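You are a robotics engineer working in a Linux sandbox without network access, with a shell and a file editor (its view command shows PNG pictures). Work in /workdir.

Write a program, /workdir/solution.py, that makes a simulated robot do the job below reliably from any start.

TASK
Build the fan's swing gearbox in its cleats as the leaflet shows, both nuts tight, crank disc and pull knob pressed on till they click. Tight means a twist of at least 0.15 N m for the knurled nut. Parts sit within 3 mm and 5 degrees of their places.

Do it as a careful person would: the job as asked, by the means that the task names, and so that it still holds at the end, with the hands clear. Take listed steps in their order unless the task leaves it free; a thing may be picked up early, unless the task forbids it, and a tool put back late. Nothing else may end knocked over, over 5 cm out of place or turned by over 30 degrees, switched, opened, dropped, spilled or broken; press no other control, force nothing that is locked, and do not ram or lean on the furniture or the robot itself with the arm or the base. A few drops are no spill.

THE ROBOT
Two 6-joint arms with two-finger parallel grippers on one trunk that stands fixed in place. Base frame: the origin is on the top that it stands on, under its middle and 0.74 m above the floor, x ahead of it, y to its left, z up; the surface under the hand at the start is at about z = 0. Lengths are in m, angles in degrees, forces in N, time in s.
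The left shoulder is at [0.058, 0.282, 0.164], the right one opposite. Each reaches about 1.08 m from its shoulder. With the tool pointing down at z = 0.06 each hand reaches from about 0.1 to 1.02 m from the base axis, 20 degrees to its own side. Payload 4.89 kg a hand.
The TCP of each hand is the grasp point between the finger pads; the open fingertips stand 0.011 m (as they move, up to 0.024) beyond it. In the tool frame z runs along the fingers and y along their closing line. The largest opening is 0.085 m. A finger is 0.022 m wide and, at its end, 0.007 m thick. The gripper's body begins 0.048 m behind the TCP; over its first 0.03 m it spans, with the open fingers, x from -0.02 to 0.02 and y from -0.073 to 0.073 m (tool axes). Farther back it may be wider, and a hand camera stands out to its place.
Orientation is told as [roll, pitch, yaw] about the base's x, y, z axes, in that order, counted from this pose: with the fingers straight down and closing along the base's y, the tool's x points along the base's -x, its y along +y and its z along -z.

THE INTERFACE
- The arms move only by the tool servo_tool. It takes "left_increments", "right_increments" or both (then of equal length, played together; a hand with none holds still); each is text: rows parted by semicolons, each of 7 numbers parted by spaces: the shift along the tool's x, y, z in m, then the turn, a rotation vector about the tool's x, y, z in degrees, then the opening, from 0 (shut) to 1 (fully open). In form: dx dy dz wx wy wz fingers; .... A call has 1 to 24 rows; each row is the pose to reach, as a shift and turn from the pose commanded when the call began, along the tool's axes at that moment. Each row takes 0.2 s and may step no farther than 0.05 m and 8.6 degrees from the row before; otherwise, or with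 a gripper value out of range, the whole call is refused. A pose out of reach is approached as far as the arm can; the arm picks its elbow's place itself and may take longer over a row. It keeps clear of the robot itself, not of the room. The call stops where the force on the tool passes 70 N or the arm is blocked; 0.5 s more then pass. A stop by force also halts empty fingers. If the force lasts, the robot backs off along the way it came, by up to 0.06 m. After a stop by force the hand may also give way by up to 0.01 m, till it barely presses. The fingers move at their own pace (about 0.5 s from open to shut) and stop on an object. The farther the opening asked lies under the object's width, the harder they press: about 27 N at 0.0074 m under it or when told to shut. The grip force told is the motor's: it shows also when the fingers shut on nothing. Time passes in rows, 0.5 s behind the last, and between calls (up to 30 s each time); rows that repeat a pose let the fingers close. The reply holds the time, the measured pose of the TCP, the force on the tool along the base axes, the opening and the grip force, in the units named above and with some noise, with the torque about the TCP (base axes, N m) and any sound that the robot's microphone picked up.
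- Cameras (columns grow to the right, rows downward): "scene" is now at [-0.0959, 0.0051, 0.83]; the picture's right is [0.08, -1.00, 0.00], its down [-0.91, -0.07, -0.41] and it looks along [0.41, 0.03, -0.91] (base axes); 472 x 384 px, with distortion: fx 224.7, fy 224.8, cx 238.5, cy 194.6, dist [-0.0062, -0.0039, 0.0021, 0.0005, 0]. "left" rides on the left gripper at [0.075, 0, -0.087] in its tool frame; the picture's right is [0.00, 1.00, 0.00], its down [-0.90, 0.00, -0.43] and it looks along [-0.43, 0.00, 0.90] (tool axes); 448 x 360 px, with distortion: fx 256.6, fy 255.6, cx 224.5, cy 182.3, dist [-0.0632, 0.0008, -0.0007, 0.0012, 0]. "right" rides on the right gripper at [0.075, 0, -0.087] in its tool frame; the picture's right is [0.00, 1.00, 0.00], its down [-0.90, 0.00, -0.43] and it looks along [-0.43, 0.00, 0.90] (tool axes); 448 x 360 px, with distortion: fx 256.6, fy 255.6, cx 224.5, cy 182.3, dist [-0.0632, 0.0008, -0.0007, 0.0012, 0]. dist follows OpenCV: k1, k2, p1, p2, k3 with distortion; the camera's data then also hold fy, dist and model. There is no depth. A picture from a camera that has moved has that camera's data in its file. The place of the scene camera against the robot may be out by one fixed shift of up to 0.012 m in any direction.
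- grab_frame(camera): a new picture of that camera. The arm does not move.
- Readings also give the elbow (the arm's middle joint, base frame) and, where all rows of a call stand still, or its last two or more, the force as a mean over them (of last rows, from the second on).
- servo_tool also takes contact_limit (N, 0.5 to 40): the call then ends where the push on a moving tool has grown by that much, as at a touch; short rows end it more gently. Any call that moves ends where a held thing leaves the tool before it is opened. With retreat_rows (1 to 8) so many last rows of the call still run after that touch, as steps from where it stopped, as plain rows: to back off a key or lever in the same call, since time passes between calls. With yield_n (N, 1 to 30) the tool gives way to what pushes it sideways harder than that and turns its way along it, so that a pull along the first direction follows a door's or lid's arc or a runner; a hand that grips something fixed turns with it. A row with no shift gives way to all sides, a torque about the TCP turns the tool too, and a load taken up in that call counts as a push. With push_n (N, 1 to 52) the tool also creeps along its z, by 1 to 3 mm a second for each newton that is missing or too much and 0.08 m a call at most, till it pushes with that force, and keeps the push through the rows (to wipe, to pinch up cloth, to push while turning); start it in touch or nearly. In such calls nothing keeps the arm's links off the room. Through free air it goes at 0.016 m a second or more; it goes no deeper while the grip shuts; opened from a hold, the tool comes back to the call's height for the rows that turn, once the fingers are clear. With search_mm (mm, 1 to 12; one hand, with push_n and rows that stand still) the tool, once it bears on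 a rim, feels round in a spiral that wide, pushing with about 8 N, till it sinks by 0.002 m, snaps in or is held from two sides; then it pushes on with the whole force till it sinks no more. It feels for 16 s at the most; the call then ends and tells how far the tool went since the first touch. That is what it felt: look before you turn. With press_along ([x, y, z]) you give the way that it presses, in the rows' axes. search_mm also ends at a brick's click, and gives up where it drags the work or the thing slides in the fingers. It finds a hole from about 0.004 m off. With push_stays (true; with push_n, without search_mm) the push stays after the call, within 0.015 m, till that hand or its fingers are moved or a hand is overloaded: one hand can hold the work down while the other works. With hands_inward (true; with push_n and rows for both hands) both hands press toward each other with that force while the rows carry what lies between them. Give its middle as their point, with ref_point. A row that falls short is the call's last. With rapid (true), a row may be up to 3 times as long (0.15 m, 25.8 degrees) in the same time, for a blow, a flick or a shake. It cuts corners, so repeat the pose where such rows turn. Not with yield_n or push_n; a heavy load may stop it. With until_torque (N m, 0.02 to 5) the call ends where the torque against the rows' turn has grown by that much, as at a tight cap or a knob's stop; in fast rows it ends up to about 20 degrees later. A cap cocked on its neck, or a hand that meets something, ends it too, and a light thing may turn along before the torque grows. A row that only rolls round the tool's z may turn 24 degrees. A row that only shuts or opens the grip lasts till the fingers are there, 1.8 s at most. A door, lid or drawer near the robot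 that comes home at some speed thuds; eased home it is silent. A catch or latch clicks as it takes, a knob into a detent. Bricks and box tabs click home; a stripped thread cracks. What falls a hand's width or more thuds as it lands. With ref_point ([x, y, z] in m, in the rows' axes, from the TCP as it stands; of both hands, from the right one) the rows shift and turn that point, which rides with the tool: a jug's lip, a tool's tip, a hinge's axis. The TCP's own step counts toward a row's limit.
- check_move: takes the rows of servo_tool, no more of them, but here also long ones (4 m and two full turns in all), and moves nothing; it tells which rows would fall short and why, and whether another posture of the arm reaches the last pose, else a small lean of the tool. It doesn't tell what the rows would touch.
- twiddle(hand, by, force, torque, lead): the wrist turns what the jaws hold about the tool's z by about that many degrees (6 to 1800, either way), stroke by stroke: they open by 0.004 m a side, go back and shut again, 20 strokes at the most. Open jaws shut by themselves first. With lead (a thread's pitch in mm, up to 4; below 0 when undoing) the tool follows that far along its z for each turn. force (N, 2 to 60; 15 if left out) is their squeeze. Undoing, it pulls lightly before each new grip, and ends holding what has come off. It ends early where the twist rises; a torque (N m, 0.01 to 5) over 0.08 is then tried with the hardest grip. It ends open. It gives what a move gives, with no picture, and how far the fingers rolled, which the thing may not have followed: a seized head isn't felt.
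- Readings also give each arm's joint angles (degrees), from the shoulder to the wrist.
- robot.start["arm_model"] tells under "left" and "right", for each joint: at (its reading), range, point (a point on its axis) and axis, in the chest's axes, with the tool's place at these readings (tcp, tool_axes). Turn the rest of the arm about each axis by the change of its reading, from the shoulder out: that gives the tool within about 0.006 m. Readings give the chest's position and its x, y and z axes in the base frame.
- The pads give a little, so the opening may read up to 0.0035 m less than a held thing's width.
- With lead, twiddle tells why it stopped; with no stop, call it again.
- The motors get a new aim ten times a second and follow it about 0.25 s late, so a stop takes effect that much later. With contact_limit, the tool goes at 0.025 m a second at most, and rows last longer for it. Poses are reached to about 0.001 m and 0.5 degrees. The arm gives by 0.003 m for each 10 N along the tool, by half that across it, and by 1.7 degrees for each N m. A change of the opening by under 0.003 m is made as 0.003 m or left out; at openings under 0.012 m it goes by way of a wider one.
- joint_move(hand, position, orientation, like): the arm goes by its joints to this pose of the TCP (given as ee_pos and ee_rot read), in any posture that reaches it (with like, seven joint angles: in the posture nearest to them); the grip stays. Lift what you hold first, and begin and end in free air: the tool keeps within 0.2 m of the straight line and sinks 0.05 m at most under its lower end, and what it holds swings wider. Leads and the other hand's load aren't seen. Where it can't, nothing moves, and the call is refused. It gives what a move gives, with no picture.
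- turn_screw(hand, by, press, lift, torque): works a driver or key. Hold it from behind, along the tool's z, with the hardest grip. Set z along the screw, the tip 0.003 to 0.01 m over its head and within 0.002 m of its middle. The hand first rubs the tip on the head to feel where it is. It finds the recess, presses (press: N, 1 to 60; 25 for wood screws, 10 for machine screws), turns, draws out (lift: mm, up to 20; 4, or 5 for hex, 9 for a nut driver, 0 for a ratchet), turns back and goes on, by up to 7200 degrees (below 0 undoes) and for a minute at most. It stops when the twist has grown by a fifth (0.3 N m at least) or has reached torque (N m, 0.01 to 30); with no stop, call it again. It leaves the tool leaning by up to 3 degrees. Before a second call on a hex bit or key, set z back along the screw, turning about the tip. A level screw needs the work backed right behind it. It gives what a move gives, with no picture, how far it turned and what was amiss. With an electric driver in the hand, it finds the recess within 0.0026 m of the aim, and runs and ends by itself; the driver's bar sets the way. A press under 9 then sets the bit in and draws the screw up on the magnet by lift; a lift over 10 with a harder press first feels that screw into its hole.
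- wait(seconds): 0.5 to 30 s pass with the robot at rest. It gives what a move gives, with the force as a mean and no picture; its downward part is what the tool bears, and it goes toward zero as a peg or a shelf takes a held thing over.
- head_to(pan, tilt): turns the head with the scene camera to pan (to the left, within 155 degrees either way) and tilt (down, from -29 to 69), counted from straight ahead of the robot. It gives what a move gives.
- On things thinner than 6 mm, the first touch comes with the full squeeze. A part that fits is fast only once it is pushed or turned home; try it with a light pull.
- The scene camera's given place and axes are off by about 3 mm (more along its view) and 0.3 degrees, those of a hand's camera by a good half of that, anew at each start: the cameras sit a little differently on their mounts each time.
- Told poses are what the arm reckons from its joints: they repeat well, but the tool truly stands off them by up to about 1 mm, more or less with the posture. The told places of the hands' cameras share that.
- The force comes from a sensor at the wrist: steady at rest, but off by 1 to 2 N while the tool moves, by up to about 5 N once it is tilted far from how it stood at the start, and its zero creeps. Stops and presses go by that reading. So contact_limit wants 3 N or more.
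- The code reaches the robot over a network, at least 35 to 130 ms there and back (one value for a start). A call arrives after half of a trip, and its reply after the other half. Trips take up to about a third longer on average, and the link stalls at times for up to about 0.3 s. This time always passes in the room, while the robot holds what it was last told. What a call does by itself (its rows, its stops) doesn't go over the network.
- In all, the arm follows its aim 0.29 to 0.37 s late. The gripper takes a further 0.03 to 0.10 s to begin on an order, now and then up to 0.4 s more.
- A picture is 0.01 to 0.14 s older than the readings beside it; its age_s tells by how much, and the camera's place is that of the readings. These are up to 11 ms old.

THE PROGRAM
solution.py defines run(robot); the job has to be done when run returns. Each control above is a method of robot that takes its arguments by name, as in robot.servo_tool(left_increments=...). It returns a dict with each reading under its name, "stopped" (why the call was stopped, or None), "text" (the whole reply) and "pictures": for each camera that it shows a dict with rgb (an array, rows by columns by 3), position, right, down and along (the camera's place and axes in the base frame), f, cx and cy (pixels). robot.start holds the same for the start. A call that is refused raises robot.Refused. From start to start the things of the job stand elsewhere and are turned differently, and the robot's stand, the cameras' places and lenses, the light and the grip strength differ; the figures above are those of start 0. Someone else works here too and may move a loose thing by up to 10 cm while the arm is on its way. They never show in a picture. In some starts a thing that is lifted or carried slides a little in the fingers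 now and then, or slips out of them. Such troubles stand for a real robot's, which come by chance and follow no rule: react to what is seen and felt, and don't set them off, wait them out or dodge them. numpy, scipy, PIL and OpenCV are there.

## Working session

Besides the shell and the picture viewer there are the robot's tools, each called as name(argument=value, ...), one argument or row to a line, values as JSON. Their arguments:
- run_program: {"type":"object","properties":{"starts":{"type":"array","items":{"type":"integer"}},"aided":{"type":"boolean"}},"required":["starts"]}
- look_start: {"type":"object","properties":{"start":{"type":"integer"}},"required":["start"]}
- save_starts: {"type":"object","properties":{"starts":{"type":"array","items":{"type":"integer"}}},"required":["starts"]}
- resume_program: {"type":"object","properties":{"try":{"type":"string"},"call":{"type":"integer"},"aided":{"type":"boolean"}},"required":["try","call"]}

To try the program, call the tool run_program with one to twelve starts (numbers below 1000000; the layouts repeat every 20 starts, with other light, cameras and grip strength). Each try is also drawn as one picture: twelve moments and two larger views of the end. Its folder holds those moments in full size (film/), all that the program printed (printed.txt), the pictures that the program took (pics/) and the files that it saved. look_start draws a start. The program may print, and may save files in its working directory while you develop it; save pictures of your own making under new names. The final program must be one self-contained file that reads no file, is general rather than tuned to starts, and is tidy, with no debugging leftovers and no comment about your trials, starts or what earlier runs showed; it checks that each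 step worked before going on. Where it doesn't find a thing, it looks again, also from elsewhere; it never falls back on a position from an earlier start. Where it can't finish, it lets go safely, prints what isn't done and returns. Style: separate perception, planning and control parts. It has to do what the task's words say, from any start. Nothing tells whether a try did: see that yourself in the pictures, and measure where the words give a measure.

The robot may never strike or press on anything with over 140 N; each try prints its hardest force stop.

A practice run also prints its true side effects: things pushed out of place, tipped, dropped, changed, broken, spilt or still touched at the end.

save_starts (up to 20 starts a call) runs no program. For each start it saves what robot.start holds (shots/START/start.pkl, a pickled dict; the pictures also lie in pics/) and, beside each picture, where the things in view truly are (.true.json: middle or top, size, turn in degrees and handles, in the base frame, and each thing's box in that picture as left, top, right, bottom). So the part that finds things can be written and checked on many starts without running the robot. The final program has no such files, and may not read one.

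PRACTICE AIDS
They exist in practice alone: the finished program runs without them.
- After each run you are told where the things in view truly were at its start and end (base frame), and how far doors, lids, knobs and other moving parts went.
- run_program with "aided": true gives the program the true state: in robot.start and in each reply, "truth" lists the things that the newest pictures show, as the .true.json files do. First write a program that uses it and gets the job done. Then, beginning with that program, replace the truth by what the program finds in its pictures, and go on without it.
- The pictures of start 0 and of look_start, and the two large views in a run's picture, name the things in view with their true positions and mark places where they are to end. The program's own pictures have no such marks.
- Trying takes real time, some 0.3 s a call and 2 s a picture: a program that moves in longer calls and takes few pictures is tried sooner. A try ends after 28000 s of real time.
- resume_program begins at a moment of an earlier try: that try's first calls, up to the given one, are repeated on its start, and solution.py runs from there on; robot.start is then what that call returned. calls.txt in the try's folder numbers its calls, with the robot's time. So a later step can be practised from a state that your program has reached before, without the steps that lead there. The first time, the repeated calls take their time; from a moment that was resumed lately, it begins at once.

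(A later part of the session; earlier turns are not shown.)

```bash
cd /workdir; wc -l dev/src/*; cat dev/src/1_geometry.py dev/src/2_models.py
```

```text
  288 dev/src/1_geometry.py
  157 dev/src/2_models.py
  418 dev/src/3_perception.py
  161 dev/src/4_planning.py
  101 dev/src/5_control.py
  408 dev/src/6_job.py
 1533 total
"""Builds the fan's swing gearbox in its cleats.

The hand cameras find the case and the loose parts by matching models of their shapes. Each part is taken, measured
in the fingers, lowered onto its seat by touch and checked before the next one is fetched.

Lengths are in mm, angles in degrees and forces in N; only the calls to the robot use metres.
"""
import itertools
import re
from dataclasses import dataclass, replace
from functools import cached_property, lru_cache

import cv2
import numpy as np
from scipy.spatial.transform import Rotation


class Unfinished(Exception):
    """The job cannot go on; the message tells why."""


# ======================================================================================================================
# Geometry
# ======================================================================================================================

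UP = np.array([0.0, 0.0, 1.0])
FINGERS_DOWN = np.diag([-1.0, 1.0, -1.0])


def turn(x=0.0, y=0.0, z=0.0):
    """The matrix of a rotation vector."""
    return Rotation.from_rotvec([x, y, z], degrees=True).as_matrix()


def rotation_vector(matrix):
    return Rotation.from_matrix(matrix).as_rotvec(degrees=True)


def wrapped(angle, period=360.0):
    return (angle + period / 2) % period - period / 2


def heading(angle):
    return np.array([np.cos(np.radians(angle)), np.sin(np.radians(angle)), 0.0])


def bearing(vector):
    return np.degrees(np.arctan2(vector[1], vector[0]))


def unit(vectors):
    return vectors / np.maximum(np.linalg.norm(vectors, axis=-1, keepdims=True), 1e-9)


def lean_and_yaw(matrix):
    """Splits a rotation into a turn about z and, after it, a lean about a level axis."""
    axis = np.cross(UP, matrix[:, 2])
    lean = unit(axis + [1e-12, 0, 0]) * np.degrees(np.arctan2(np.linalg.norm(axis), matrix[2, 2]))
    return lean, bearing(turn(*lean).T @ matrix[:, 0])


@dataclass(frozen=True, eq=False)
class Pose:
    R: np.ndarray
    p: np.ndarray

    def __matmul__(self, other):
        return Pose(self.R @ other.R, self(other.p))

    def __call__(self, points):
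        return np.asarray(points) @ self.R.T + self.p

    def inverse(self):
        return Pose(self.R.T, -self.R.T @ self.p)

    def shifted(self, offset):
        return Pose(self.R, self.p + offset)

    def at_height(self, z):
        return Pose(self.R, np.array([*self.p[:2], z]))

    def off(self, other):
        """By what shift and what angle it differs from another pose."""
        return np.linalg.norm(self.p - other.p), np.linalg.norm(rotation_vector(self.R @ other.R.T))

    @property
    def yaw(self):
        return lean_and_yaw(self.R)[1]

    @property
    def tilt(self):
        return np.degrees(np.arccos(np.clip(self.R[2, 2], -1, 1)))


def placed(x=0.0, y=0.0, z=0.0, yaw=0.0):
    return Pose(turn(z=yaw), np.array([x, y, z], float))


def turned_about(point, matrix):
    """The motion that turns things about a point."""
    return Pose(matrix, point - matrix @ point)


def tool_axes(yaw, lean=(0, 0, 0)):
    """The axes of a tool that points down, turned by yaw and then leant by a rotation vector."""
    return turn(*lean) @ turn(z=yaw) @ FINGERS_DOWN


def tool_yaw(pose):
    return lean_and_yaw(pose.R @ FINGERS_DOWN)[1]


def gap(a, b):
    """The level distance of two points."""
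    return float(np.hypot(*(a[:2] - b[:2])))


def line_samples(a, b, spacing=1.5):
    """Points along a line, short of its ends, each with the line's direction."""
    a, b = np.asarray(a, float), np.asarray(b, float)
    count = max(1, int(np.linalg.norm(b - a) / spacing))
    return np.hstack([a + np.outer((np.arange(count) + 1) / (count + 1), b - a), np.tile(unit(b - a), (count, 1))])


def circle_samples(centre, radius, spacing=1.5):
    angles = np.linspace(0, 2 * np.pi, max(12, int(2 * np.pi * radius / spacing)), endpoint=False)
    outward = np.column_stack([np.cos(angles), np.sin(angles), 0 * angles])
    return np.hstack([centre + radius * outward, np.cross(UP, outward)])


class Solid:
    """A convex outline drawn up from z0 to z1.

    `edges` names those that show in a picture: t(op), b(ottom), s(ides); `teeth` tells by how much they stray in and
    out. An edge sample is a point, a direction and that figure. A solid of no height is a mark on a face.
    """

    def __init__(self, outline, z0, z1, edges="tbs", radius=None, teeth=0.0):
        outline = np.asarray(outline, float)
        low, high = (np.column_stack([outline, np.full(len(outline), z)]) for z in (z0, z1))
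        normals = np.vstack([unit(np.cross(np.roll(low, -1, 0) - low, UP)), UP, -UP])
        self.planes = np.column_stack([normals, np.sum(normals * np.vstack([low, high[0], low[0]]), axis=1)])
        self.corners = np.vstack([low, high])
        self.filled, self.teeth = z1 > z0, teeth
        self.barrel = (low.mean(0), high.mean(0), radius) if radius and "s" in edges else None
        rims = [rim for rim, letter in ((high, "t"), (low, "b")) if letter in edges]
        if radius:
            samples = [circle_samples(rim.mean(0), radius) for rim in rims]
        else:
            samples = [line_samples(a, b) for rim in rims for a, b in zip(rim, np.roll(rim, -1, 0))]
            samples += [line_samples(a, b) for a, b in zip(low, high) if "s" in edges]
        self.edges = self.stack(samples)

    def stack(self, samples):
        return np.insert(np.vstack([np.empty((0, 6)), *samples]), 6, self.teeth, axis=1)

    def put(self, pose):
        """Moves the solid within its shape's frame."""
        normals = self.planes[:, :3] @ pose.R.T
        self.planes = np.column_stack([normals, self.planes[:, 3] + normals @ pose.p])
        self.corners = pose(self.corners)
        self.edges = np.hstack([pose(self.edges[:, :3]), self.edges[:, 3:6] @ pose.R.T, self.edges[:, 6:]])
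        if self.barrel:
            self.barrel = (pose(self.barrel[0]), pose(self.barrel[1]), self.barrel[2])
        return self

    def silhouette(self, eye):
        """Edge samples along the two lines where a round side turns away from the eye."""
        low, high, radius = self.barrel
        axis = unit(high - low)
        toward = eye - low - axis * (axis @ (eye - low))
        cos = min(1.0, radius / max(np.linalg.norm(toward), 1e-9))
        along, across = unit(toward) * cos, np.cross(axis, unit(toward)) * np.sqrt(1 - cos ** 2)
        return self.stack([line_samples(low + radius * out, high + radius * out)
                           for out in (along + across, along - across)])


def box(xs, ys, zs, edges="tbs"):
    (x0, x1), (y0, y1) = sorted(xs), sorted(ys)
    return Solid([(x0, y0), (x1, y0), (x1, y1), (x0, y1)], *sorted(zs), edges)


def cylinder(radius, zs, edges="tbs", at=(0, 0), teeth=0.0):
    return Solid(circle_samples([*at, 0], radius, radius * np.pi / 8.1)[:, :2], *zs, edges, radius, teeth)


def hole(radius, z, at=(0, 0)):
    return cylinder(radius, (z, z), "t", at)


class Shape:
    """A union of convex solids."""

    def __init__(self, *solids):
        self.solids = [solid for solid in solids if solid.filled]
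        self.edges = np.vstack([solid.edges for solid in solids])
        self.planes = np.vstack([solid.planes for solid in self.solids])
        self.firsts = np.cumsum([0] + [len(solid.planes) for solid in self.solids[:-1]])
        self.corners = np.vstack([solid.corners for solid in self.solids])
        self.centre = (self.corners.min(0) + self.corners.max(0)) / 2
        self.radius = np.linalg.norm(self.corners - self.centre, axis=1).max()
        self.bulk = np.ptp(self.corners, axis=0).prod()

    def distance(self, points):
        """About how far each point lies outside the shape; below zero inside it."""
        beyond = points @ self.planes[:, :3].T - self.planes[:, 3]
        return np.maximum.reduceat(beyond, self.firsts, axis=1).min(axis=1)

    def hides(self, eye, points, grown=-0.15):
        """Which points the shape hides from the eye."""
        beyond = points @ self.planes[:, :3].T - self.planes[:, 3] - grown
        rate = (eye - points) @ self.planes[:, :3].T
        crossing = -beyond / np.where(np.abs(rate) < 1e-9, 1e-9, rate)
        enter = np.maximum.reduceat(np.where(rate <= -1e-9, crossing, 0.0), self.firsts, axis=1)
        leave = np.minimum.reduceat(np.where(rate > -1e-9, crossing, 1.0), self.firsts, axis=1)
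        return (leave > enter).any(axis=1)

    def outline(self, eye):
        """The edge samples that the eye sees."""
        samples = np.vstack([self.edges] + [solid.silhouette(eye) for solid in self.solids if solid.barrel])
        return samples[~self.hides(eye, samples[:, :3])]

    def layer(self, nearest, farthest, count):
        """Evenly strewn points that lie between two distances outside the shape."""
        low, high = self.corners.min(0) - max(farthest, 0), self.corners.max(0) + max(farthest, 0)
        points = low + (high - low) * (np.outer(np.arange(1, 20000), [0.81917251, 0.67104361, 0.54970048]) % 1)
        distance = self.distance(points)
        return points[(distance >= nearest) & (distance <= farthest)][:count]

    def resting(self, matrix):
        """The pose in which it lies on the plane z = 0, so turned, with its middle over the origin."""
        return Pose(matrix, -np.array([*(matrix @ self.centre)[:2], (self.corners @ matrix[2]).min()]))

    @cached_property
    def core(self):
        return self.layer(-np.inf, -1.2, 50)

    @cached_property
    def shell(self):
        return self.layer(2.5, 5.0, 200)

    @cached_property
    def skin(self):
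        return np.vstack([self.corners, self.edges[:, :3], self.layer(-0.5, 0.0, int(12 * self.radius))])


@dataclass(eq=False)
class Body:
    shape: Shape
    pose: Pose

    @property
    def centre(self):
        return self.pose(self.shape.centre)

    @property
    def top(self):
        return self.pose(self.shape.corners)[:, 2].max()

    @property
    def bottom(self):
        return self.pose(self.shape.corners)[:, 2].min()

    @property
    def core(self):
        return self.pose(self.shape.core)

    def distance(self, points):
        return self.shape.distance(self.pose.inverse()(points))

    def overlaps(self, others):
        return any(np.mean(other.distance(self.core) < 0) > 0.15 for other in others if other is not self)

    def surroundings(self):
        """Points close beside the body, neither over nor under it."""
        points = self.pose(self.shape.shell)
        below = np.column_stack([points[:, :2], np.full(len(points), self.bottom - 5)])
        return points[~self.hides(self.centre + 1e5 * UP, below, 2.0) & (points[:, 2] > self.bottom)][:60]

    def hides(self, eye, points, grown=-0.15):
        rays = unit(points - eye)
        near = np.linalg.norm(np.cross(rays, self.centre - eye), axis=1) < self.shape.radius + max(grown, 0)
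        if near.any():
            local = self.pose.inverse()
            near[near] = self.shape.hides(local(eye), local(points[near]), grown)
        return near


# ======================================================================================================================
# Models of the kit and of the gripper
#
# The case's frame lies under its middle on the board, x from the worm's end to the crank's. A part's frame lies under
# its middle, with the axes that it has when it is fitted.
# ======================================================================================================================

BOTH = (-1, 1)
WORM_X, SPINDLE_X, GEAR_X, STUD_X, SADDLE_Y, PIN_X = -31.5, -10.0, 18.0, 55.0, 19.0, 7.5
BOARD_X, BOARD_Y = (-300.0, 300.0), (-75.0, 245.0)

CLEATS = Shape(*[box((-48.1, 48.1), (s * 29.6, s * 41.6), (0, 8.6), "ts") for s in BOTH],
               *[box((s * 64.8, s * 76.7), (-21.75, 21.75), (0, 8.6), "ts") for s in BOTH])
CASE = Shape(
    Solid([(64, -24), (64, 24), (59, 29), (-59, 29), (-64, 24), (-64, -24), (-59, -29), (59, -29)], 0, 3.8, "t"),
    *[box((-47.1, 47.1), (s * 26.5, s * 29), (3.8, 11.8), "t") for s in BOTH],
    *[box((s * 44.6, s * 47.1), (-26.5, 26.5), (3.8, 11.8), "t") for s in BOTH],
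    *[cylinder(6.5, (3.8, 39), at=(s * STUD_X, 0)) for s in BOTH],
    *[cylinder(2.5, (39, 51), "s", (s * STUD_X, 0)) for s in BOTH],
    *[box((WORM_X - 10.9, WORM_X + 10.9), (s * 14.6, s * 23.4), (3.8, 17), "bs") for s in BOTH],
    *[box((WORM_X + t * 3.4, WORM_X + t * 10.9), (s * 14.6, s * 23.4), (17, 23), "t") for s in BOTH for t in BOTH],
    *[cylinder(1.5, (23, 29.5), "s", (WORM_X + t * PIN_X, s * SADDLE_Y)) for s in BOTH for t in BOTH],
    cylinder(5.5, (3.8, 5), "t", (SPINDLE_X, 0)), cylinder(2, (5, 13), "s", (SPINDLE_X, 0)),
    cylinder(7.3, (3.8, 6), "t", (GEAR_X, 0)), cylinder(2.5, (6, 22), "s", (GEAR_X, 0)))
CRADLE = Shape(*[box((t * 3.9, t * 13.9), (s * 18, s * 26), (0, 16.2), "ts") for s in BOTH for t in BOTH],
               *[box((-4, 4), (s * 18, s * 26), (0, 12.3), "") for s in BOTH])

WORM_AXIS = Pose(turn(x=-90), np.array([0, 0, 6.4]))
WORM = Shape(cylinder(2.8, (-36, 36)).put(WORM_AXIS), cylinder(6.4, (-13, 13), "s", teeth=0.5).put(WORM_AXIS))
BLOCK = Shape(box((-11.5, 11.5), (-5, 5), (0, 11), "ts"), *[hole(2.4, 11, (s * PIN_X, 0)) for s in BOTH])
GEAR = Shape(cylinder(22.7, (0, 6), "t", teeth=0.7), cylinder(7, (6, 32.6)), cylinder(3.9, (32.6, 44)))
SPINDLE = Shape(cylinder(6.6, (0, 11), "ts", teeth=0.8), cylinder(3, (11, 50.5), "s"), cylinder(2.4, (50.5, 51), "t"))
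WHEEL = Shape(cylinder(14.3, (0, 9.3), "ts", teeth=0.6), cylinder(8, (9.3, 15)), hole(3.05, 15))
RING = Shape(cylinder(10, (2, 8)), cylinder(8, (0, 2), ""), hole(3.05, 8))
COVER = Shape(
    Solid([(64.1, -9.1), (64.1, 9.1), (47.1, 29.1), (-47.1, 29.1), (-64.1, 9.1), (-64.1, -9.1), (-47.1, -29.1),
           (47.1, -29.1)], 27, 29.8, "t"),
    box((-47, 47), (-29, 29), (0, 27), "bs"),
    *[hole(radius, 29.8, (x, 0)) for x, radius in ((-STUD_X, 2.8), (STUD_X, 2.8), (SPINDLE_X, 3.3), (GEAR_X, 4.35))],
    Solid([(WORM_X, -22.7), (WORM_X + 5.2, -11.8), (WORM_X - 5.2, -11.8)], 29.8, 29.8, "t"))
NUT = Shape(cylinder(11, (4.3, 13), teeth=0.3), cylinder(6, (0, 4.3), ""), hole(2.5, 13))
DISC = Shape(cylinder(15, (10, 13.6)), cylinder(7.2, (0, 10), "bs"), cylinder(2.5, (13.6, 22), "ts", (10.6, 0)))
KNOB = Shape(cylinder(9.45, (22, 29.8)), cylinder(6.3, (0, 22), "bs"))


# Colours against the board's blue, in logarithms: red over green, yellow over blue, and the range of brightness.
# Polished metal may also glare white.
BLUE = (80, 105, 135)
GLARE = (0.16, 0.26, 0.6, 2.0)
WOOD = ((0.30, 0.57, -0.7, 0.9),)
STEEL = ((0.14, 0.22, -0.8, 2.0),)
BRONZE = ((0.41, 0.75, -0.9, 1.0), GLARE)
BRASS = ((0.32, 0.85, -0.6, 1.3), (0.22, 0.55, 0.5, 2.0), GLARE)
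CREAM = ((0.19, 0.37, -0.2, 2.0),)
WHITE = ((0.18, 0.31, -0.1, 2.0),)
ORANGE = ((0.61, 1.38, -0.7, 0.7),)
RED = ((1.14, 0.83, -0.9, 0.5),)
BLACK = ((0.16, 0.26, -2.0, -0.2), (0.17, 0.22, -0.2, 0.4))
PALE = (STEEL, CREAM, WHITE)  # These hardly stand out from the case and its cover.


@dataclass(frozen=True)
class Grip:
    width: float            # between the pads
    tip: float              # of the fingertips over the part's foot
    across: float = None    # the direction in which the fingers must close, if it matters

    @property
    def pads(self):
        """The point of the part that lies between the pads."""
        return np.array([0, 0, self.tip + 4])

    def fits(self, opening):
        return abs(opening - self.width) < 2.8


@dataclass(frozen=True, eq=False)
class Part:
    """A kind of part: how it looks, how it is held and how it goes on."""
    name: str
    shape: Shape
    colour: tuple
    grips: tuple            # it is fitted by the first; the others serve to move it about
    lead: float = 0.0       # over its seat where it first meets what guides it
    push: float = 11.0      # that it takes without sliding in the fingers
    proud: float = 0.0      # over its seat where it rests before it is fastened
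    fastening: str = ""     # "thread" or "snap"
    period: float = 0.0     # the turn that leaves it the same; none for a round part
    lookalike: float = 0.0  # the turn that leaves its outline much the same
    topples: tuple = ()     # the turns about x and y by which it can come to lie otherwise than upright

    @property
    def grip(self):
        return self.grips[0]


WORM_SHAFT = Part("worm shaft", WORM, STEEL, (Grip(72, 1.5, 90), Grip(12.8, 1.5, 0)), 6, period=180, lookalike=180)
BEARING_BLOCK = Part("bearing block", BLOCK, BRONZE, (Grip(22.7, 3, 0), Grip(10, 3, 90)), 6.5, period=180,
                     lookalike=180, topples=((90, 0), (0, 90)))
CRANK_GEAR = Part("large crank gear", GEAR, CREAM, (Grip(14, 18),), 16, topples=((0, 116.5),))
PINION_SPINDLE = Part("pinion spindle", SPINDLE, STEEL, (Grip(6, 34), Grip(6, 20)), 8, push=8, topples=((0, 95.5),))
WORM_WHEEL = Part("worm wheel", WHEEL, ORANGE, (Grip(16, 10.5), Grip(29, 2)), 41, topples=((0, 90),))
CLUTCH_RING = Part("clutch ring", RING, RED, (Grip(19.8, 1.8),), 26, topples=((0, 90),))
GEARBOX_COVER = Part("cover", COVER, CREAM, (Grip(58, 14, 90),), 27, period=360, lookalike=180, topples=((90, 0),))
KNURLED_NUT = Part("knurled nut", NUT, BRASS, (Grip(22.7, 4),), 9, proud=5, fastening="thread",
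                   topples=((0, 38.5), (0, 90), (0, 180)))
CRANK_DISC = Part("crank disc", DISC, BLACK, (Grip(29.4, 7),), 9, proud=1.3, fastening="snap", period=360,
                  lookalike=15, topples=((0, -50.5),))
PULL_KNOB = Part("pull knob", KNOB, WHITE, (Grip(18.9, 20),), 10, proud=1.3, fastening="snap",
                 topples=((0, 81.5), (0, 180)))
WORM_CRADLE = Part("cradle", CRADLE, WOOD, (), period=180, lookalike=180)


@dataclass(frozen=True, eq=False)
class Step:
    part: Part
    seat: Pose


LEAFLET = [
    Step(WORM_SHAFT, placed(WORM_X, 0, 13.6)),
    Step(BEARING_BLOCK, placed(WORM_X, SADDLE_Y, 23)),
    Step(BEARING_BLOCK, placed(WORM_X, -SADDLE_Y, 23)),
    Step(CRANK_GEAR, placed(GEAR_X, 0, 6)),
    Step(PINION_SPINDLE, placed(SPINDLE_X, 0, 5)),
    Step(WORM_WHEEL, placed(SPINDLE_X, 0, 15)),
    Step(CLUTCH_RING, placed(SPINDLE_X, 0, 30)),
    Step(GEARBOX_COVER, placed(0, 0, 12)),
    Step(KNURLED_NUT, placed(STUD_X, 0, 42)),
    Step(KNURLED_NUT, placed(-STUD_X, 0, 42)),
    Step(CRANK_DISC, placed(GEAR_X, 0, 42)),
    Step(PULL_KNOB, placed(SPINDLE_X, 0, 46)),
]
FULLY_OPEN = 85.0


def fingertip(opening):
    """How far the fingertips stand beyond the TCP; they come forward as they close."""
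    return np.sqrt(57.15 ** 2 - (opening / 2 - 5.5) ** 2) - 33.0


def gripper(opening):
    """The gripper in its tool frame, a little larger than it is: fingers, links and body."""
    tip, inner = fingertip(opening), opening / 2
    fingers = [box((-11, 11), (s * inner, s * (inner + thick)), (tip - length, tip - back), "")
               for s in BOTH for thick, back, length in ((7.5, 0, 38), (14, 4, 38))]
    links = [box((-18, 18), (s * inner, s * (inner + 30)), (tip - 60, tip - 34), "") for s in BOTH]
    links += [box((-20, 20), (s * max(inner - 18, min(inner, 6)), s * 73), (-60, tip - 46), "") for s in BOTH]
    return Shape(*fingers, *links, box((-24, 24), (-73, 73), (-78, -48), ""))


@lru_cache(maxsize=None)
def hand(opening):
    """The gripper with its camera and the wrist behind it."""
    return Shape(*gripper(opening).solids, box((20, 100), (-30, 30), (-115, -68), ""), cylinder(48, (-220, -78), ""))
```

```bash
cd /workdir; cat dev/src/3_perception.py
```

```text
# ======================================================================================================================
# Perception
# ======================================================================================================================

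EDGE_NOISE = 0.6  # pixels


class Camera:
    """A hand camera: its lens, and its mount on the tool, as told and as calibrated."""

    def __init__(self, picture, tool):
        self.focal = np.array([picture["f"], picture.get("fy", picture["f"])])
        self.centre = np.array([picture["cx"], picture["cy"]])
        self.distortion = np.array(picture.get("dist", np.zeros(5)), float)
        self.told = self.mount = tool.inverse() @ Pose(self.axes(picture), np.array(picture["position"]) * 1000)

    @staticmethod
    def axes(picture):
        told = np.column_stack([picture[axis] for axis in ("right", "down", "along")])
        return Rotation.from_matrix(told).as_matrix()

    def pixels(self, points):
        """Where points of the camera's frame show; those far out of sight come to lie off the picture."""
        x, y = (np.clip(points[..., k] / np.maximum(points[..., 2], 1e-3), -1.3, 1.3) for k in (0, 1))
        k1, k2, p1, p2, k3 = self.distortion
        r2 = x * x + y * y
        radial = 1 + r2 * (k1 + r2 * (k2 + r2 * k3))
        bent = [x * radial + 2 * p1 * x * y + p2 * (r2 + 2 * x * x), y * radial + p1 * (r2 + 2 * y * y) + 2 * p2 * x * y]
        return np.stack(bent, axis=-1) * self.focal + self.centre


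def sample(image, pixels, interpolation=cv2.INTER_LINEAR):
    """The image's values at a two-way table of pixels; zero off the picture."""
    return cv2.remap(image, pixels.astype(np.float32), None, interpolation)


class View:
    """One picture of a hand camera, with its colours told against the blue that it shows at the board's spots."""

    def __init__(self, picture, camera, tcp, opening, board):
        self.camera = camera
        self.tool = Pose(camera.axes(picture) @ camera.told.R.T, tcp)
        self.fingers = Body(gripper(opening), self.tool)
        self.clear = np.ones(picture["rgb"].shape[:2], np.float32)
        for solid in self.fingers.shape.solids:
            corners = camera.pixels(camera.mount.inverse()(solid.corners))
            cv2.fillConvexPoly(self.clear, cv2.convexHull(np.round(corners).astype(np.int32)), 0)
        self.clear[[0, 1, -2, -1]] = self.clear[:, [0, 1, -2, -1]] = 0

        rgb = np.asarray(picture["rgb"], np.float32)
        self.shades = 6.5 * np.log(cv2.GaussianBlur(rgb, (0, 0), 0.5) + 20)
        logs = np.log(cv2.GaussianBlur(rgb, (0, 0), 0.8) + 8)
        pixels = self.pixels(board)[None]
        tones = sample(logs, pixels)[sample(self.clear, pixels) > 0.99]
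        tones = tones[tones[:, 2] > tones[:, 0] + 0.15]
        red, green, blue = np.moveaxis(logs - (np.median(tones, axis=0) if len(tones) > 20 else np.log(BLUE)), -1, 0)
        self.colours = np.dstack([(red + green + blue) / 3, red - green, (red + green) / 2 - blue]).astype(np.float32)
        self.not_board = np.clip(self.colours[..., 1:] @ np.float32([4.2, 7.1]) - 1.15, 0, 1)
        self._likeness = {}

    @property
    def pose(self):
        return self.tool @ self.camera.mount

    def pixels(self, points):
        return self.camera.pixels(self.pose.inverse()(points))

    def likeness(self, colour):
        """For each pixel, from 0 to 1, how much it looks like a colour. Its later tones count less."""
        if colour not in self._likeness:
            bright, red, yellow = np.moveaxis(self.colours, -1, 0)
            tones = [np.exp(-0.5 * (((red - r) / (0.04 + 0.13 * r)) ** 2 + ((yellow - y) / (0.06 + 0.15 * y)) ** 2
                                    + ((bright - np.clip(bright, dark, light)) / 0.15) ** 2)) * (0.6 if k else 1)
                     for k, (r, y, dark, light) in enumerate(colour)]
            alike = np.max(tones, axis=0) * self.not_board
            if colour is STEEL:  # It mirrors the board, so that little but its streaks sets it off.
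                streaks = cv2.GaussianBlur(np.abs(bright - cv2.medianBlur(cv2.medianBlur(bright, 5), 5)), (0, 0), 1.2)
                alike = np.maximum(alike, np.clip(streaks * 25 - 0.3, 0, 0.8) * (yellow < 0.35))
            self._likeness[colour] = (alike * self.clear).astype(np.float32)
        return self._likeness[colour]


def colour_share(views, colour, points):
    """For each row of points, how well they show the colour in the views that see them."""
    pixels = [view.pixels(points) for view in views]
    seen = sum(sample(view.clear, at) for view, at in zip(views, pixels))
    alike = sum(sample(view.likeness(colour), at) for view, at in zip(views, pixels))
    return (alike / np.maximum(seen, min(len(views), 1.5))).mean(axis=1)


def bare_share(views, points):
    """For each row of points, the share that lies in free air: some view sees the board through them."""
    return np.max([sample((1 - view.not_board) * view.clear, view.pixels(points)) for view in views], axis=0).mean(axis=1)


def in_sight(views, body):
    """Whether the views show about all of a body."""
    corners = body.pose(body.shape.corners)[None]
    return np.max([sample(view.clear, view.pixels(corners)) for view in views], axis=0).mean() > 0.9


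def search(views, shape, colour, spots, rests, taken=(), count=3):
    """The likeliest poses of a shape: filled with its colour, bare around, and in no other body's place.

    Each of the rests, which are poses at the origin, is tried at each of the spots.
    """
    def merit(places, inside, around):
        return colour_share(views, colour, places[:, None] + inside) + bare_share(views, places[:, None] + around) - 1

    for body in taken:
        spots = spots[body.distance(spots + 3 * UP) > 0]
    found = []
    for rest in rests:
        inside, around = rest(shape.core), Body(shape, rest).surroundings()
        best = spots[colour_share(views, colour, spots[:, None] + inside[:5]) > 0.15]
        if len(best):
            best = best[np.argsort(-merit(best, inside[:12], around[:12]))[:200]]
            found += [(score, rest.shifted(spot)) for score, spot in zip(merit(best, inside, around), best) if score > -0.1]
    poses = []
    for _, pose in sorted(found, key=lambda entry: -entry[0]):
        if len(poses) < count and all(gap(pose(shape.centre), other(shape.centre)) > 8 for other in poses) \
                and not Body(shape, pose).overlaps(taken):
            poses.append(pose)
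    return poses


def seen_edges(view, body, others):
    """The body's edge samples that a view sees: points, pixels, the way across the edge, worth and vagueness."""
    eye = view.pose.p
    outline = body.shape.outline(body.pose.inverse()(eye))
    points = body.pose(outline[:, :3])
    pixels = view.pixels(points)
    along = view.pixels(points + outline[:, 3:6] @ body.pose.R.T) - pixels
    vague = np.hypot(EDGE_NOISE, outline[:, 6] * view.camera.focal[0] / np.linalg.norm(points - eye, axis=1))
    seen = sample(view.clear, pixels[None])[0] > 0.99
    for other in others:
        if other is not body and seen.any():
            seen[seen] = ~other.hides(eye, points[seen])
    worth = np.minimum(np.linalg.norm(along[seen], axis=1), 1.0)
    return points[seen], pixels[seen], unit(along[seen])[:, ::-1] * [-1, 1], worth, vague[seen]


def clarity(slope):
    return np.clip((slope - 0.25) / 0.6, 0, 1)


def nearest_edges(view, pixels, across, reach):
    """Looks across from each pixel for the picture's edge: how far off it lies, and how clear it is."""
    if not len(pixels):
        return np.empty(0), np.empty(0)
    steps = np.arange(-reach - 0.75, reach + 0.76, 0.25)
    lines = pixels[:, None] + steps[:, None] * across[:, None]
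    along = across[:, None, ::-1] * [1, -1]
    profile = np.mean([sample(view.shades, lines + side * along, cv2.INTER_CUBIC) for side in (-0.8, 0, 0.8)], axis=0)
    slope, steps = np.linalg.norm(profile[:, 4:] - profile[:, :-4], axis=2), steps[3:-3]
    before, at, after = slope[:, :-2], slope[:, 1:-1], slope[:, 2:]
    merit = ((at >= before) & (at > after)) * np.sqrt(at) * np.exp(-0.5 * (steps / (0.6 * reach)) ** 2)
    row, peak = np.arange(len(pixels)), merit.argmax(axis=1)
    before, at, after = before[row, peak], at[row, peak], after[row, peak]
    offset = steps[peak] + 0.125 * np.clip((before - after) / np.minimum(before - 2 * at + after, -1e-6), -1, 1)
    return offset, clarity(at) * (merit.max(axis=1) > 0)


def edge_support(views, body, others=()):
    """The share of the body's visible edges that the pictures bear out."""
    borne = total = 0.0
    for view in views:
        _, pixels, across, worth, vague = seen_edges(view, body, others)
        offset, clear = nearest_edges(view, pixels, across, 2.0)
        borne += np.sum(worth * clear * np.exp(-0.5 * (offset / vague) ** 2))
        total += worth.sum()
    return borne / max(total, 20)


def slide(views, body, shifts, others=()):
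    """Shifts the body by that one of the shifts which lays most of its edges on the pictures' edges."""
    merit = np.zeros(len(shifts))
    for view in views:
        points, _, across, worth, vague = seen_edges(view, body, others)
        if len(points):
            pixels = view.pixels(shifts[:, None] + points)
            slope, cross = (np.linalg.norm(sample(view.shades, pixels + way) - sample(view.shades, pixels - way), axis=2)
                            for way in (across * 0.7, across[:, ::-1] * [0.7, -0.7]))
            merit += (np.tanh(np.maximum(slope - cross, 0) / 1.5) * sample(view.clear, pixels)) @ (worth / vague)
    body.pose = body.pose.shifted(shifts[merit.argmax()])
    return body


def fit(views, bodies, spread, others=(), reaches=(3, 2, 1.5, 1.5), frame=None, mount_spread=np.zeros(6)):
    """Moves the bodies, as one, till their edges lie on the pictures' edges.

    `spread` tells how far they may be off, in three shifts and three turns of the frame (the base's axes at the first
    body, unless given). With `mount_spread` the camera's mount is calibrated along with them.
    """
    frame = frame or placed(*bodies[0].pose.p)
    starts, camera = [body.pose for body in bodies], views[0].camera
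    spreads = np.concatenate([spread, mount_spread])
    mounted = camera.told.inverse() @ camera.mount
    change = np.concatenate([np.zeros(6), mounted.p, rotation_vector(mounted.R)])
    for reach in reaches:
        rows, offsets, trust = [], [], []
        for view, body in itertools.product(views, bodies):
            points, pixels, across, worth, vague = seen_edges(view, body, [*bodies, *others])
            offset, clear = nearest_edges(view, pixels, across, reach)
            pull = np.column_stack([np.sum((view.pixels(points + d) - view.pixels(points - d)) * across, axis=1)
                                    for d in np.eye(3) / 2])
            rows.append(np.hstack([sign * block @ pivot.R for sign, pivot in ((1, frame), (-1, view.pose))
                                   for block in (pull, np.radians(np.cross(points - pivot.p, pull)))]))
            offsets.append(offset)
            trust.append(2 * worth * clear * (EDGE_NOISE / vague) ** 2)
        rows, offsets, trust = np.vstack(rows) * spreads, np.concatenate(offsets), np.concatenate(trust)
        step, so_far = np.zeros(12), change / np.where(spreads > 0, spreads, np.inf)
        for scale in (reach, reach / 2, reach / 4, reach / 5):
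            weighted = rows.T * trust / (1 + ((offsets - rows @ step) / scale) ** 2)
            step = np.linalg.solve(weighted @ rows + np.eye(12), weighted @ offsets - so_far)
        change += step * spreads
        for body, start in zip(bodies, starts):
            body.pose = frame @ Pose(turn(*change[3:6]), change[:3]) @ frame.inverse() @ start
        if np.any(mount_spread):
            camera.mount = camera.told @ Pose(turn(*change[9:]), change[6:9])


def grid(frame, xs, ys, spacing):
    """Spots in a rectangle of a frame's x-y plane."""
    return frame([(x, y, 0.0) for x in np.arange(xs[0], xs[1] + 1e-6, spacing)
                  for y in np.arange(ys[0], ys[1] + 1e-6, spacing)])


def find_case(views):
    """The rough pose of the case, by its four cleats, or None."""
    spots = grid(placed(z=20), (80, 750), (-550, 550), 5)
    found = []
    for pose in search(views, CLEATS, WOOD, spots, [placed(yaw=yaw) for yaw in range(0, 180, 6)]):
        cleats = Body(CLEATS, pose)
        fit(views, [cleats], (9, 9, 5, 0, 0, 5), reaches=(5, 4, 3, 2, 1.5))
        found.append((edge_support(views, cleats), cleats.pose))
    support, pose = max(found, key=lambda entry: entry[0], default=(0, None))
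    return pose if support > 0.35 else None


def calibrate(views, rough, board_height=None):
    """Calibrates a hand camera on the empty case in its cleats, and gives their pose."""
    start = rough if board_height is None else rough.at_height(board_height)
    spread, mount_spread = (9, 9, 9 if board_height is None else 0, 0, 0, 5), (2, 2, 3, 0.3, 0.3, 0.3)
    cleats = Body(CLEATS, start)
    fit(views, [cleats], spread, reaches=(8, 6, 4, 3), mount_spread=mount_spread)
    case = max((Body(CASE, cleats.pose @ placed(yaw=yaw)) for yaw in (0, 180)),
               key=lambda body: edge_support(views, body, [cleats]))
    fit(views, [case, cleats], spread, mount_spread=mount_spread)
    if edge_support(views, case, [cleats]) < 0.4:
        raise Unfinished("the case does not show clearly")
    return case.pose


def refine(views, part, rough, others):
    """The body of a resting part that the pictures bear out best near a rough pose."""
    def support(body):
        return edge_support(views, body, others)

    turns = part.period or rough.tilt > 20
    spread = (3, 3, 0.1, 0, 0, 10 if turns else 0)
    yaws = np.arange(-2, 3) * min(8, 150 / part.shape.radius) if turns else [0]
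    bodies = [Body(part.shape, turned_about(rough(part.shape.centre), turn(z=yaw)) @ rough) for yaw in yaws]
    for body in bodies:
        fit(views, [slide(views, body, grid(placed(), (-6, 6), (-6, 6), 1), others)], spread, others)
    best = max(bodies, key=support)
    if part.period > part.lookalike:
        best = max((Body(part.shape, best.pose @ placed(yaw=yaw)) for yaw in np.arange(0, 360, part.lookalike)), key=support)
        fit(views, [best], spread if rough.tilt < 20 else (*spread[:3], 3, 3, 10), others)
    return best


def recognise(views, part, poses, others):
    """Of the rough poses, the part's body that the pictures bear out best, or None."""
    found = []
    for body in [refine(views, part, pose, others) for pose in poses]:
        edges = edge_support(views, body, others)
        filled = colour_share(views, part.colour, body.core[None])[0]
        bare = bare_share(views, body.surroundings()[None])[0]
        if edges > 0.38 and filled > 0.3 and bare > 0.4 and in_sight(views, body) and not body.overlaps(others):
            found.append((edges + 0.3 * (filled + bare), body))
    return max(found, key=lambda entry: entry[0], default=(0, None))[1]


def find(views, part, spots, others, toppled=False):
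    """The part's body, standing at one of the spots or, if it may have toppled, lying there; or None."""
    shape, step = part.shape, 15 if part.shape.radius < 25 else 7.5
    ways = [[shape.resting(turn(z=yaw)) for yaw in np.arange(0, max(part.lookalike, 1), step)]]
    if toppled:
        ways += [[shape.resting(turn(z=yaw) @ turn(x, y)) for yaw in np.arange(0, 360 if y < 180 else 1, step)]
                 for x, y in part.topples]
    return recognise(views, part, [pose for rests in ways
                                   for pose in search(views, shape, part.colour, spots, rests, others)], others)


def has_gone(views, part, body):
    """Whether the pictures show the bare board where the part was."""
    return bare_share(views, body.core[None])[0] > 0.5 and colour_share(views, part.colour, body.core[None])[0] < 0.25


class Load:
    """A part in the fingers, as a picture shows it before it is lifted. Its poses are in the tool's frame."""

    def __init__(self, view, step, grip, pose):
        self.step, self.shape, self.grip, self.slid = step, step.part.shape, grip, 0.0
        body = Body(self.shape, view.tool @ pose)
        fit([view], [body], (0.25, 0.1, 0, 0.7, 0.25, 0.2), frame=view.tool @ placed(*pose(grip.pads)))
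        self.gripped = view.tool.inverse() @ body.pose
        face = np.vstack([self.shape.layer(-0.4, 0.4, 1500), self.shape.edges[:, :3]])
        self.face = self.gripped(face[~self.shape.hides(body.pose.inverse()(view.pose.p), face, -0.5)])
        self.pattern, self.shown = self.contrasts(view, np.zeros(1))

    @property
    def pose(self):
        return self.gripped.shifted([0, 0, self.slid])

    def contrasts(self, view, slides):
        """For each slide along the fingers: the picture's contrast at the part's face, and where that is in sight."""
        points = view.tool(self.face + slides[:, None, None] * UP)
        pixels = view.pixels(points)
        way = 0.8 * unit(view.pixels(points + view.tool.R[:, 2]) - pixels)
        slope = np.linalg.norm(sample(view.shades, pixels + way) - sample(view.shades, pixels - way), axis=2)
        return np.tanh(slope / 2), sample(view.clear, pixels) > 0.99

    def follow(self, view):
        """Measures how far the part has slid since, by the look that it had then. False if it is not recognised."""
        slides = np.arange(-8, 14, 0.25)
        pattern, shown = self.contrasts(view, slides)
        shown = shown & self.shown
        then, now = (unit(shown * (values - np.sum(values * shown, axis=1, keepdims=True)
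                                   / np.maximum(shown.sum(axis=1, keepdims=True), 1))) for values in (self.pattern, pattern))
        match = np.sum(then * now, axis=1)
        best = np.argmax(match - 0.08 * (np.abs(slides - self.slid) > 2.5))
        if match[best] > 0.2:
            self.slid = slides[best]
        return match[best] > 0.2


class Bench:
    """What is known to stand on the board, in the base frame as the working arm reckons it."""

    def __init__(self, pose):
        self.cleats, self.case, self.cradle = Body(CLEATS, pose), Body(CASE, pose), None
        self.loose, self.fitted, self.dropped = {}, {}, set()

    def bodies(self, without=None):
        known = [self.cleats, self.case, self.cradle, *self.loose.values(), *self.fitted.values()]
        return [body for body in known if body is not None and body is not without]

    @property
    def level(self):
        return self.cleats.pose.p[2]

    def spots(self, spacing, margin=0.0):
        return grid(self.cleats.pose, *(np.add(span, (margin, -margin)) for span in (BOARD_X, BOARD_Y)), spacing)

    def seat(self, step):
        return self.case.pose @ step.seat

    def shift_to(self, pose):
        """Moves all that is known along with the cleats."""
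        motion = pose @ self.cleats.pose.inverse()
        for body in self.bodies():
            body.pose = motion @ body.pose

    def is_near_seat(self, step):
        return step in self.loose and gap(self.loose[step].pose.p, self.seat(step).p) < 10

    def confirm(self, views, step):
        """Measures a loose part anew where it was last seen. It is forgotten if it is not there."""
        known = self.loose.pop(step)
        if step in self.dropped:
            spots = grid(placed(*known.centre[:2], self.level), (-15, 15), (-15, 15), 2)
            body = find(views, step.part, spots, self.bodies(), toppled=True)
        else:
            body = recognise(views, step.part, [known.pose], self.bodies())
        if body:
            self.loose[step] = body
        return body

    def discover(self, views):
        """Forgets the parts that have left their places, and searches the pictures for all that is missing.

        The bulkiest come first, since a small part's model may fit into a larger part of like colour.
        """
        self.loose = {step: body for step, body in self.loose.items() if not has_gone(views, step.part, body)}
        spots = self.spots(3)
        self.cradle = self.cradle or find(views, WORM_CRADLE, spots, self.bodies())
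        missing = [step for step in LEAFLET if step not in self.loose and step not in self.fitted]
        for step in sorted(missing, key=lambda step: -step.part.shape.bulk):
            body = None
            if step.part is WORM_SHAFT and self.cradle:
                body = recognise(views, WORM_SHAFT, [self.cradle.pose.shifted(8.8 * UP)], self.bodies())
            body = body or find(views, step.part, spots, self.bodies(), toppled=step in self.dropped)
            if body:
                self.loose[step] = body

    def follow_case(self, views):
        """Measures the case anew, since it has some play in its cleats."""
        cover = [body for body in self.fitted.values() if body.shape is COVER]
        fit(views, [self.case, *cover], (0.7, 0.7, 0, 0, 0, 0.7), self.bodies(), reaches=(2, 1.5, 1.5))
        for step, body in self.fitted.items():
            body.pose = self.seat(step)

    def on_seat(self, views, step):
        """The body of the step's part on or over its seat, or None if it does not show there."""
        part, seat, others = step.part, self.seat(step), self.bodies()
        bodies = [Body(part.shape, seat) for _ in range(2)]
        slide(views, bodies[1], np.outer(np.arange(0, part.lead + 2, 0.5), UP), others)
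        for body in bodies:
            fit(views, [body], (0.7, 0.7, 2, 1, 1, 5 if part.period else 0), others)
            body.pose = body.pose.at_height(max(body.pose.p[2], seat.p[2]))
        edges = [edge_support(views, body, others) for body in bodies]
        body = bodies[int(edges[1] > edges[0] + 0.03)]
        coloured = colour_share(views, part.colour, body.core[None])[0] > 0.25
        return body if coloured and max(edges) > (0.5 if part.colour in PALE else 0.33) else None
```

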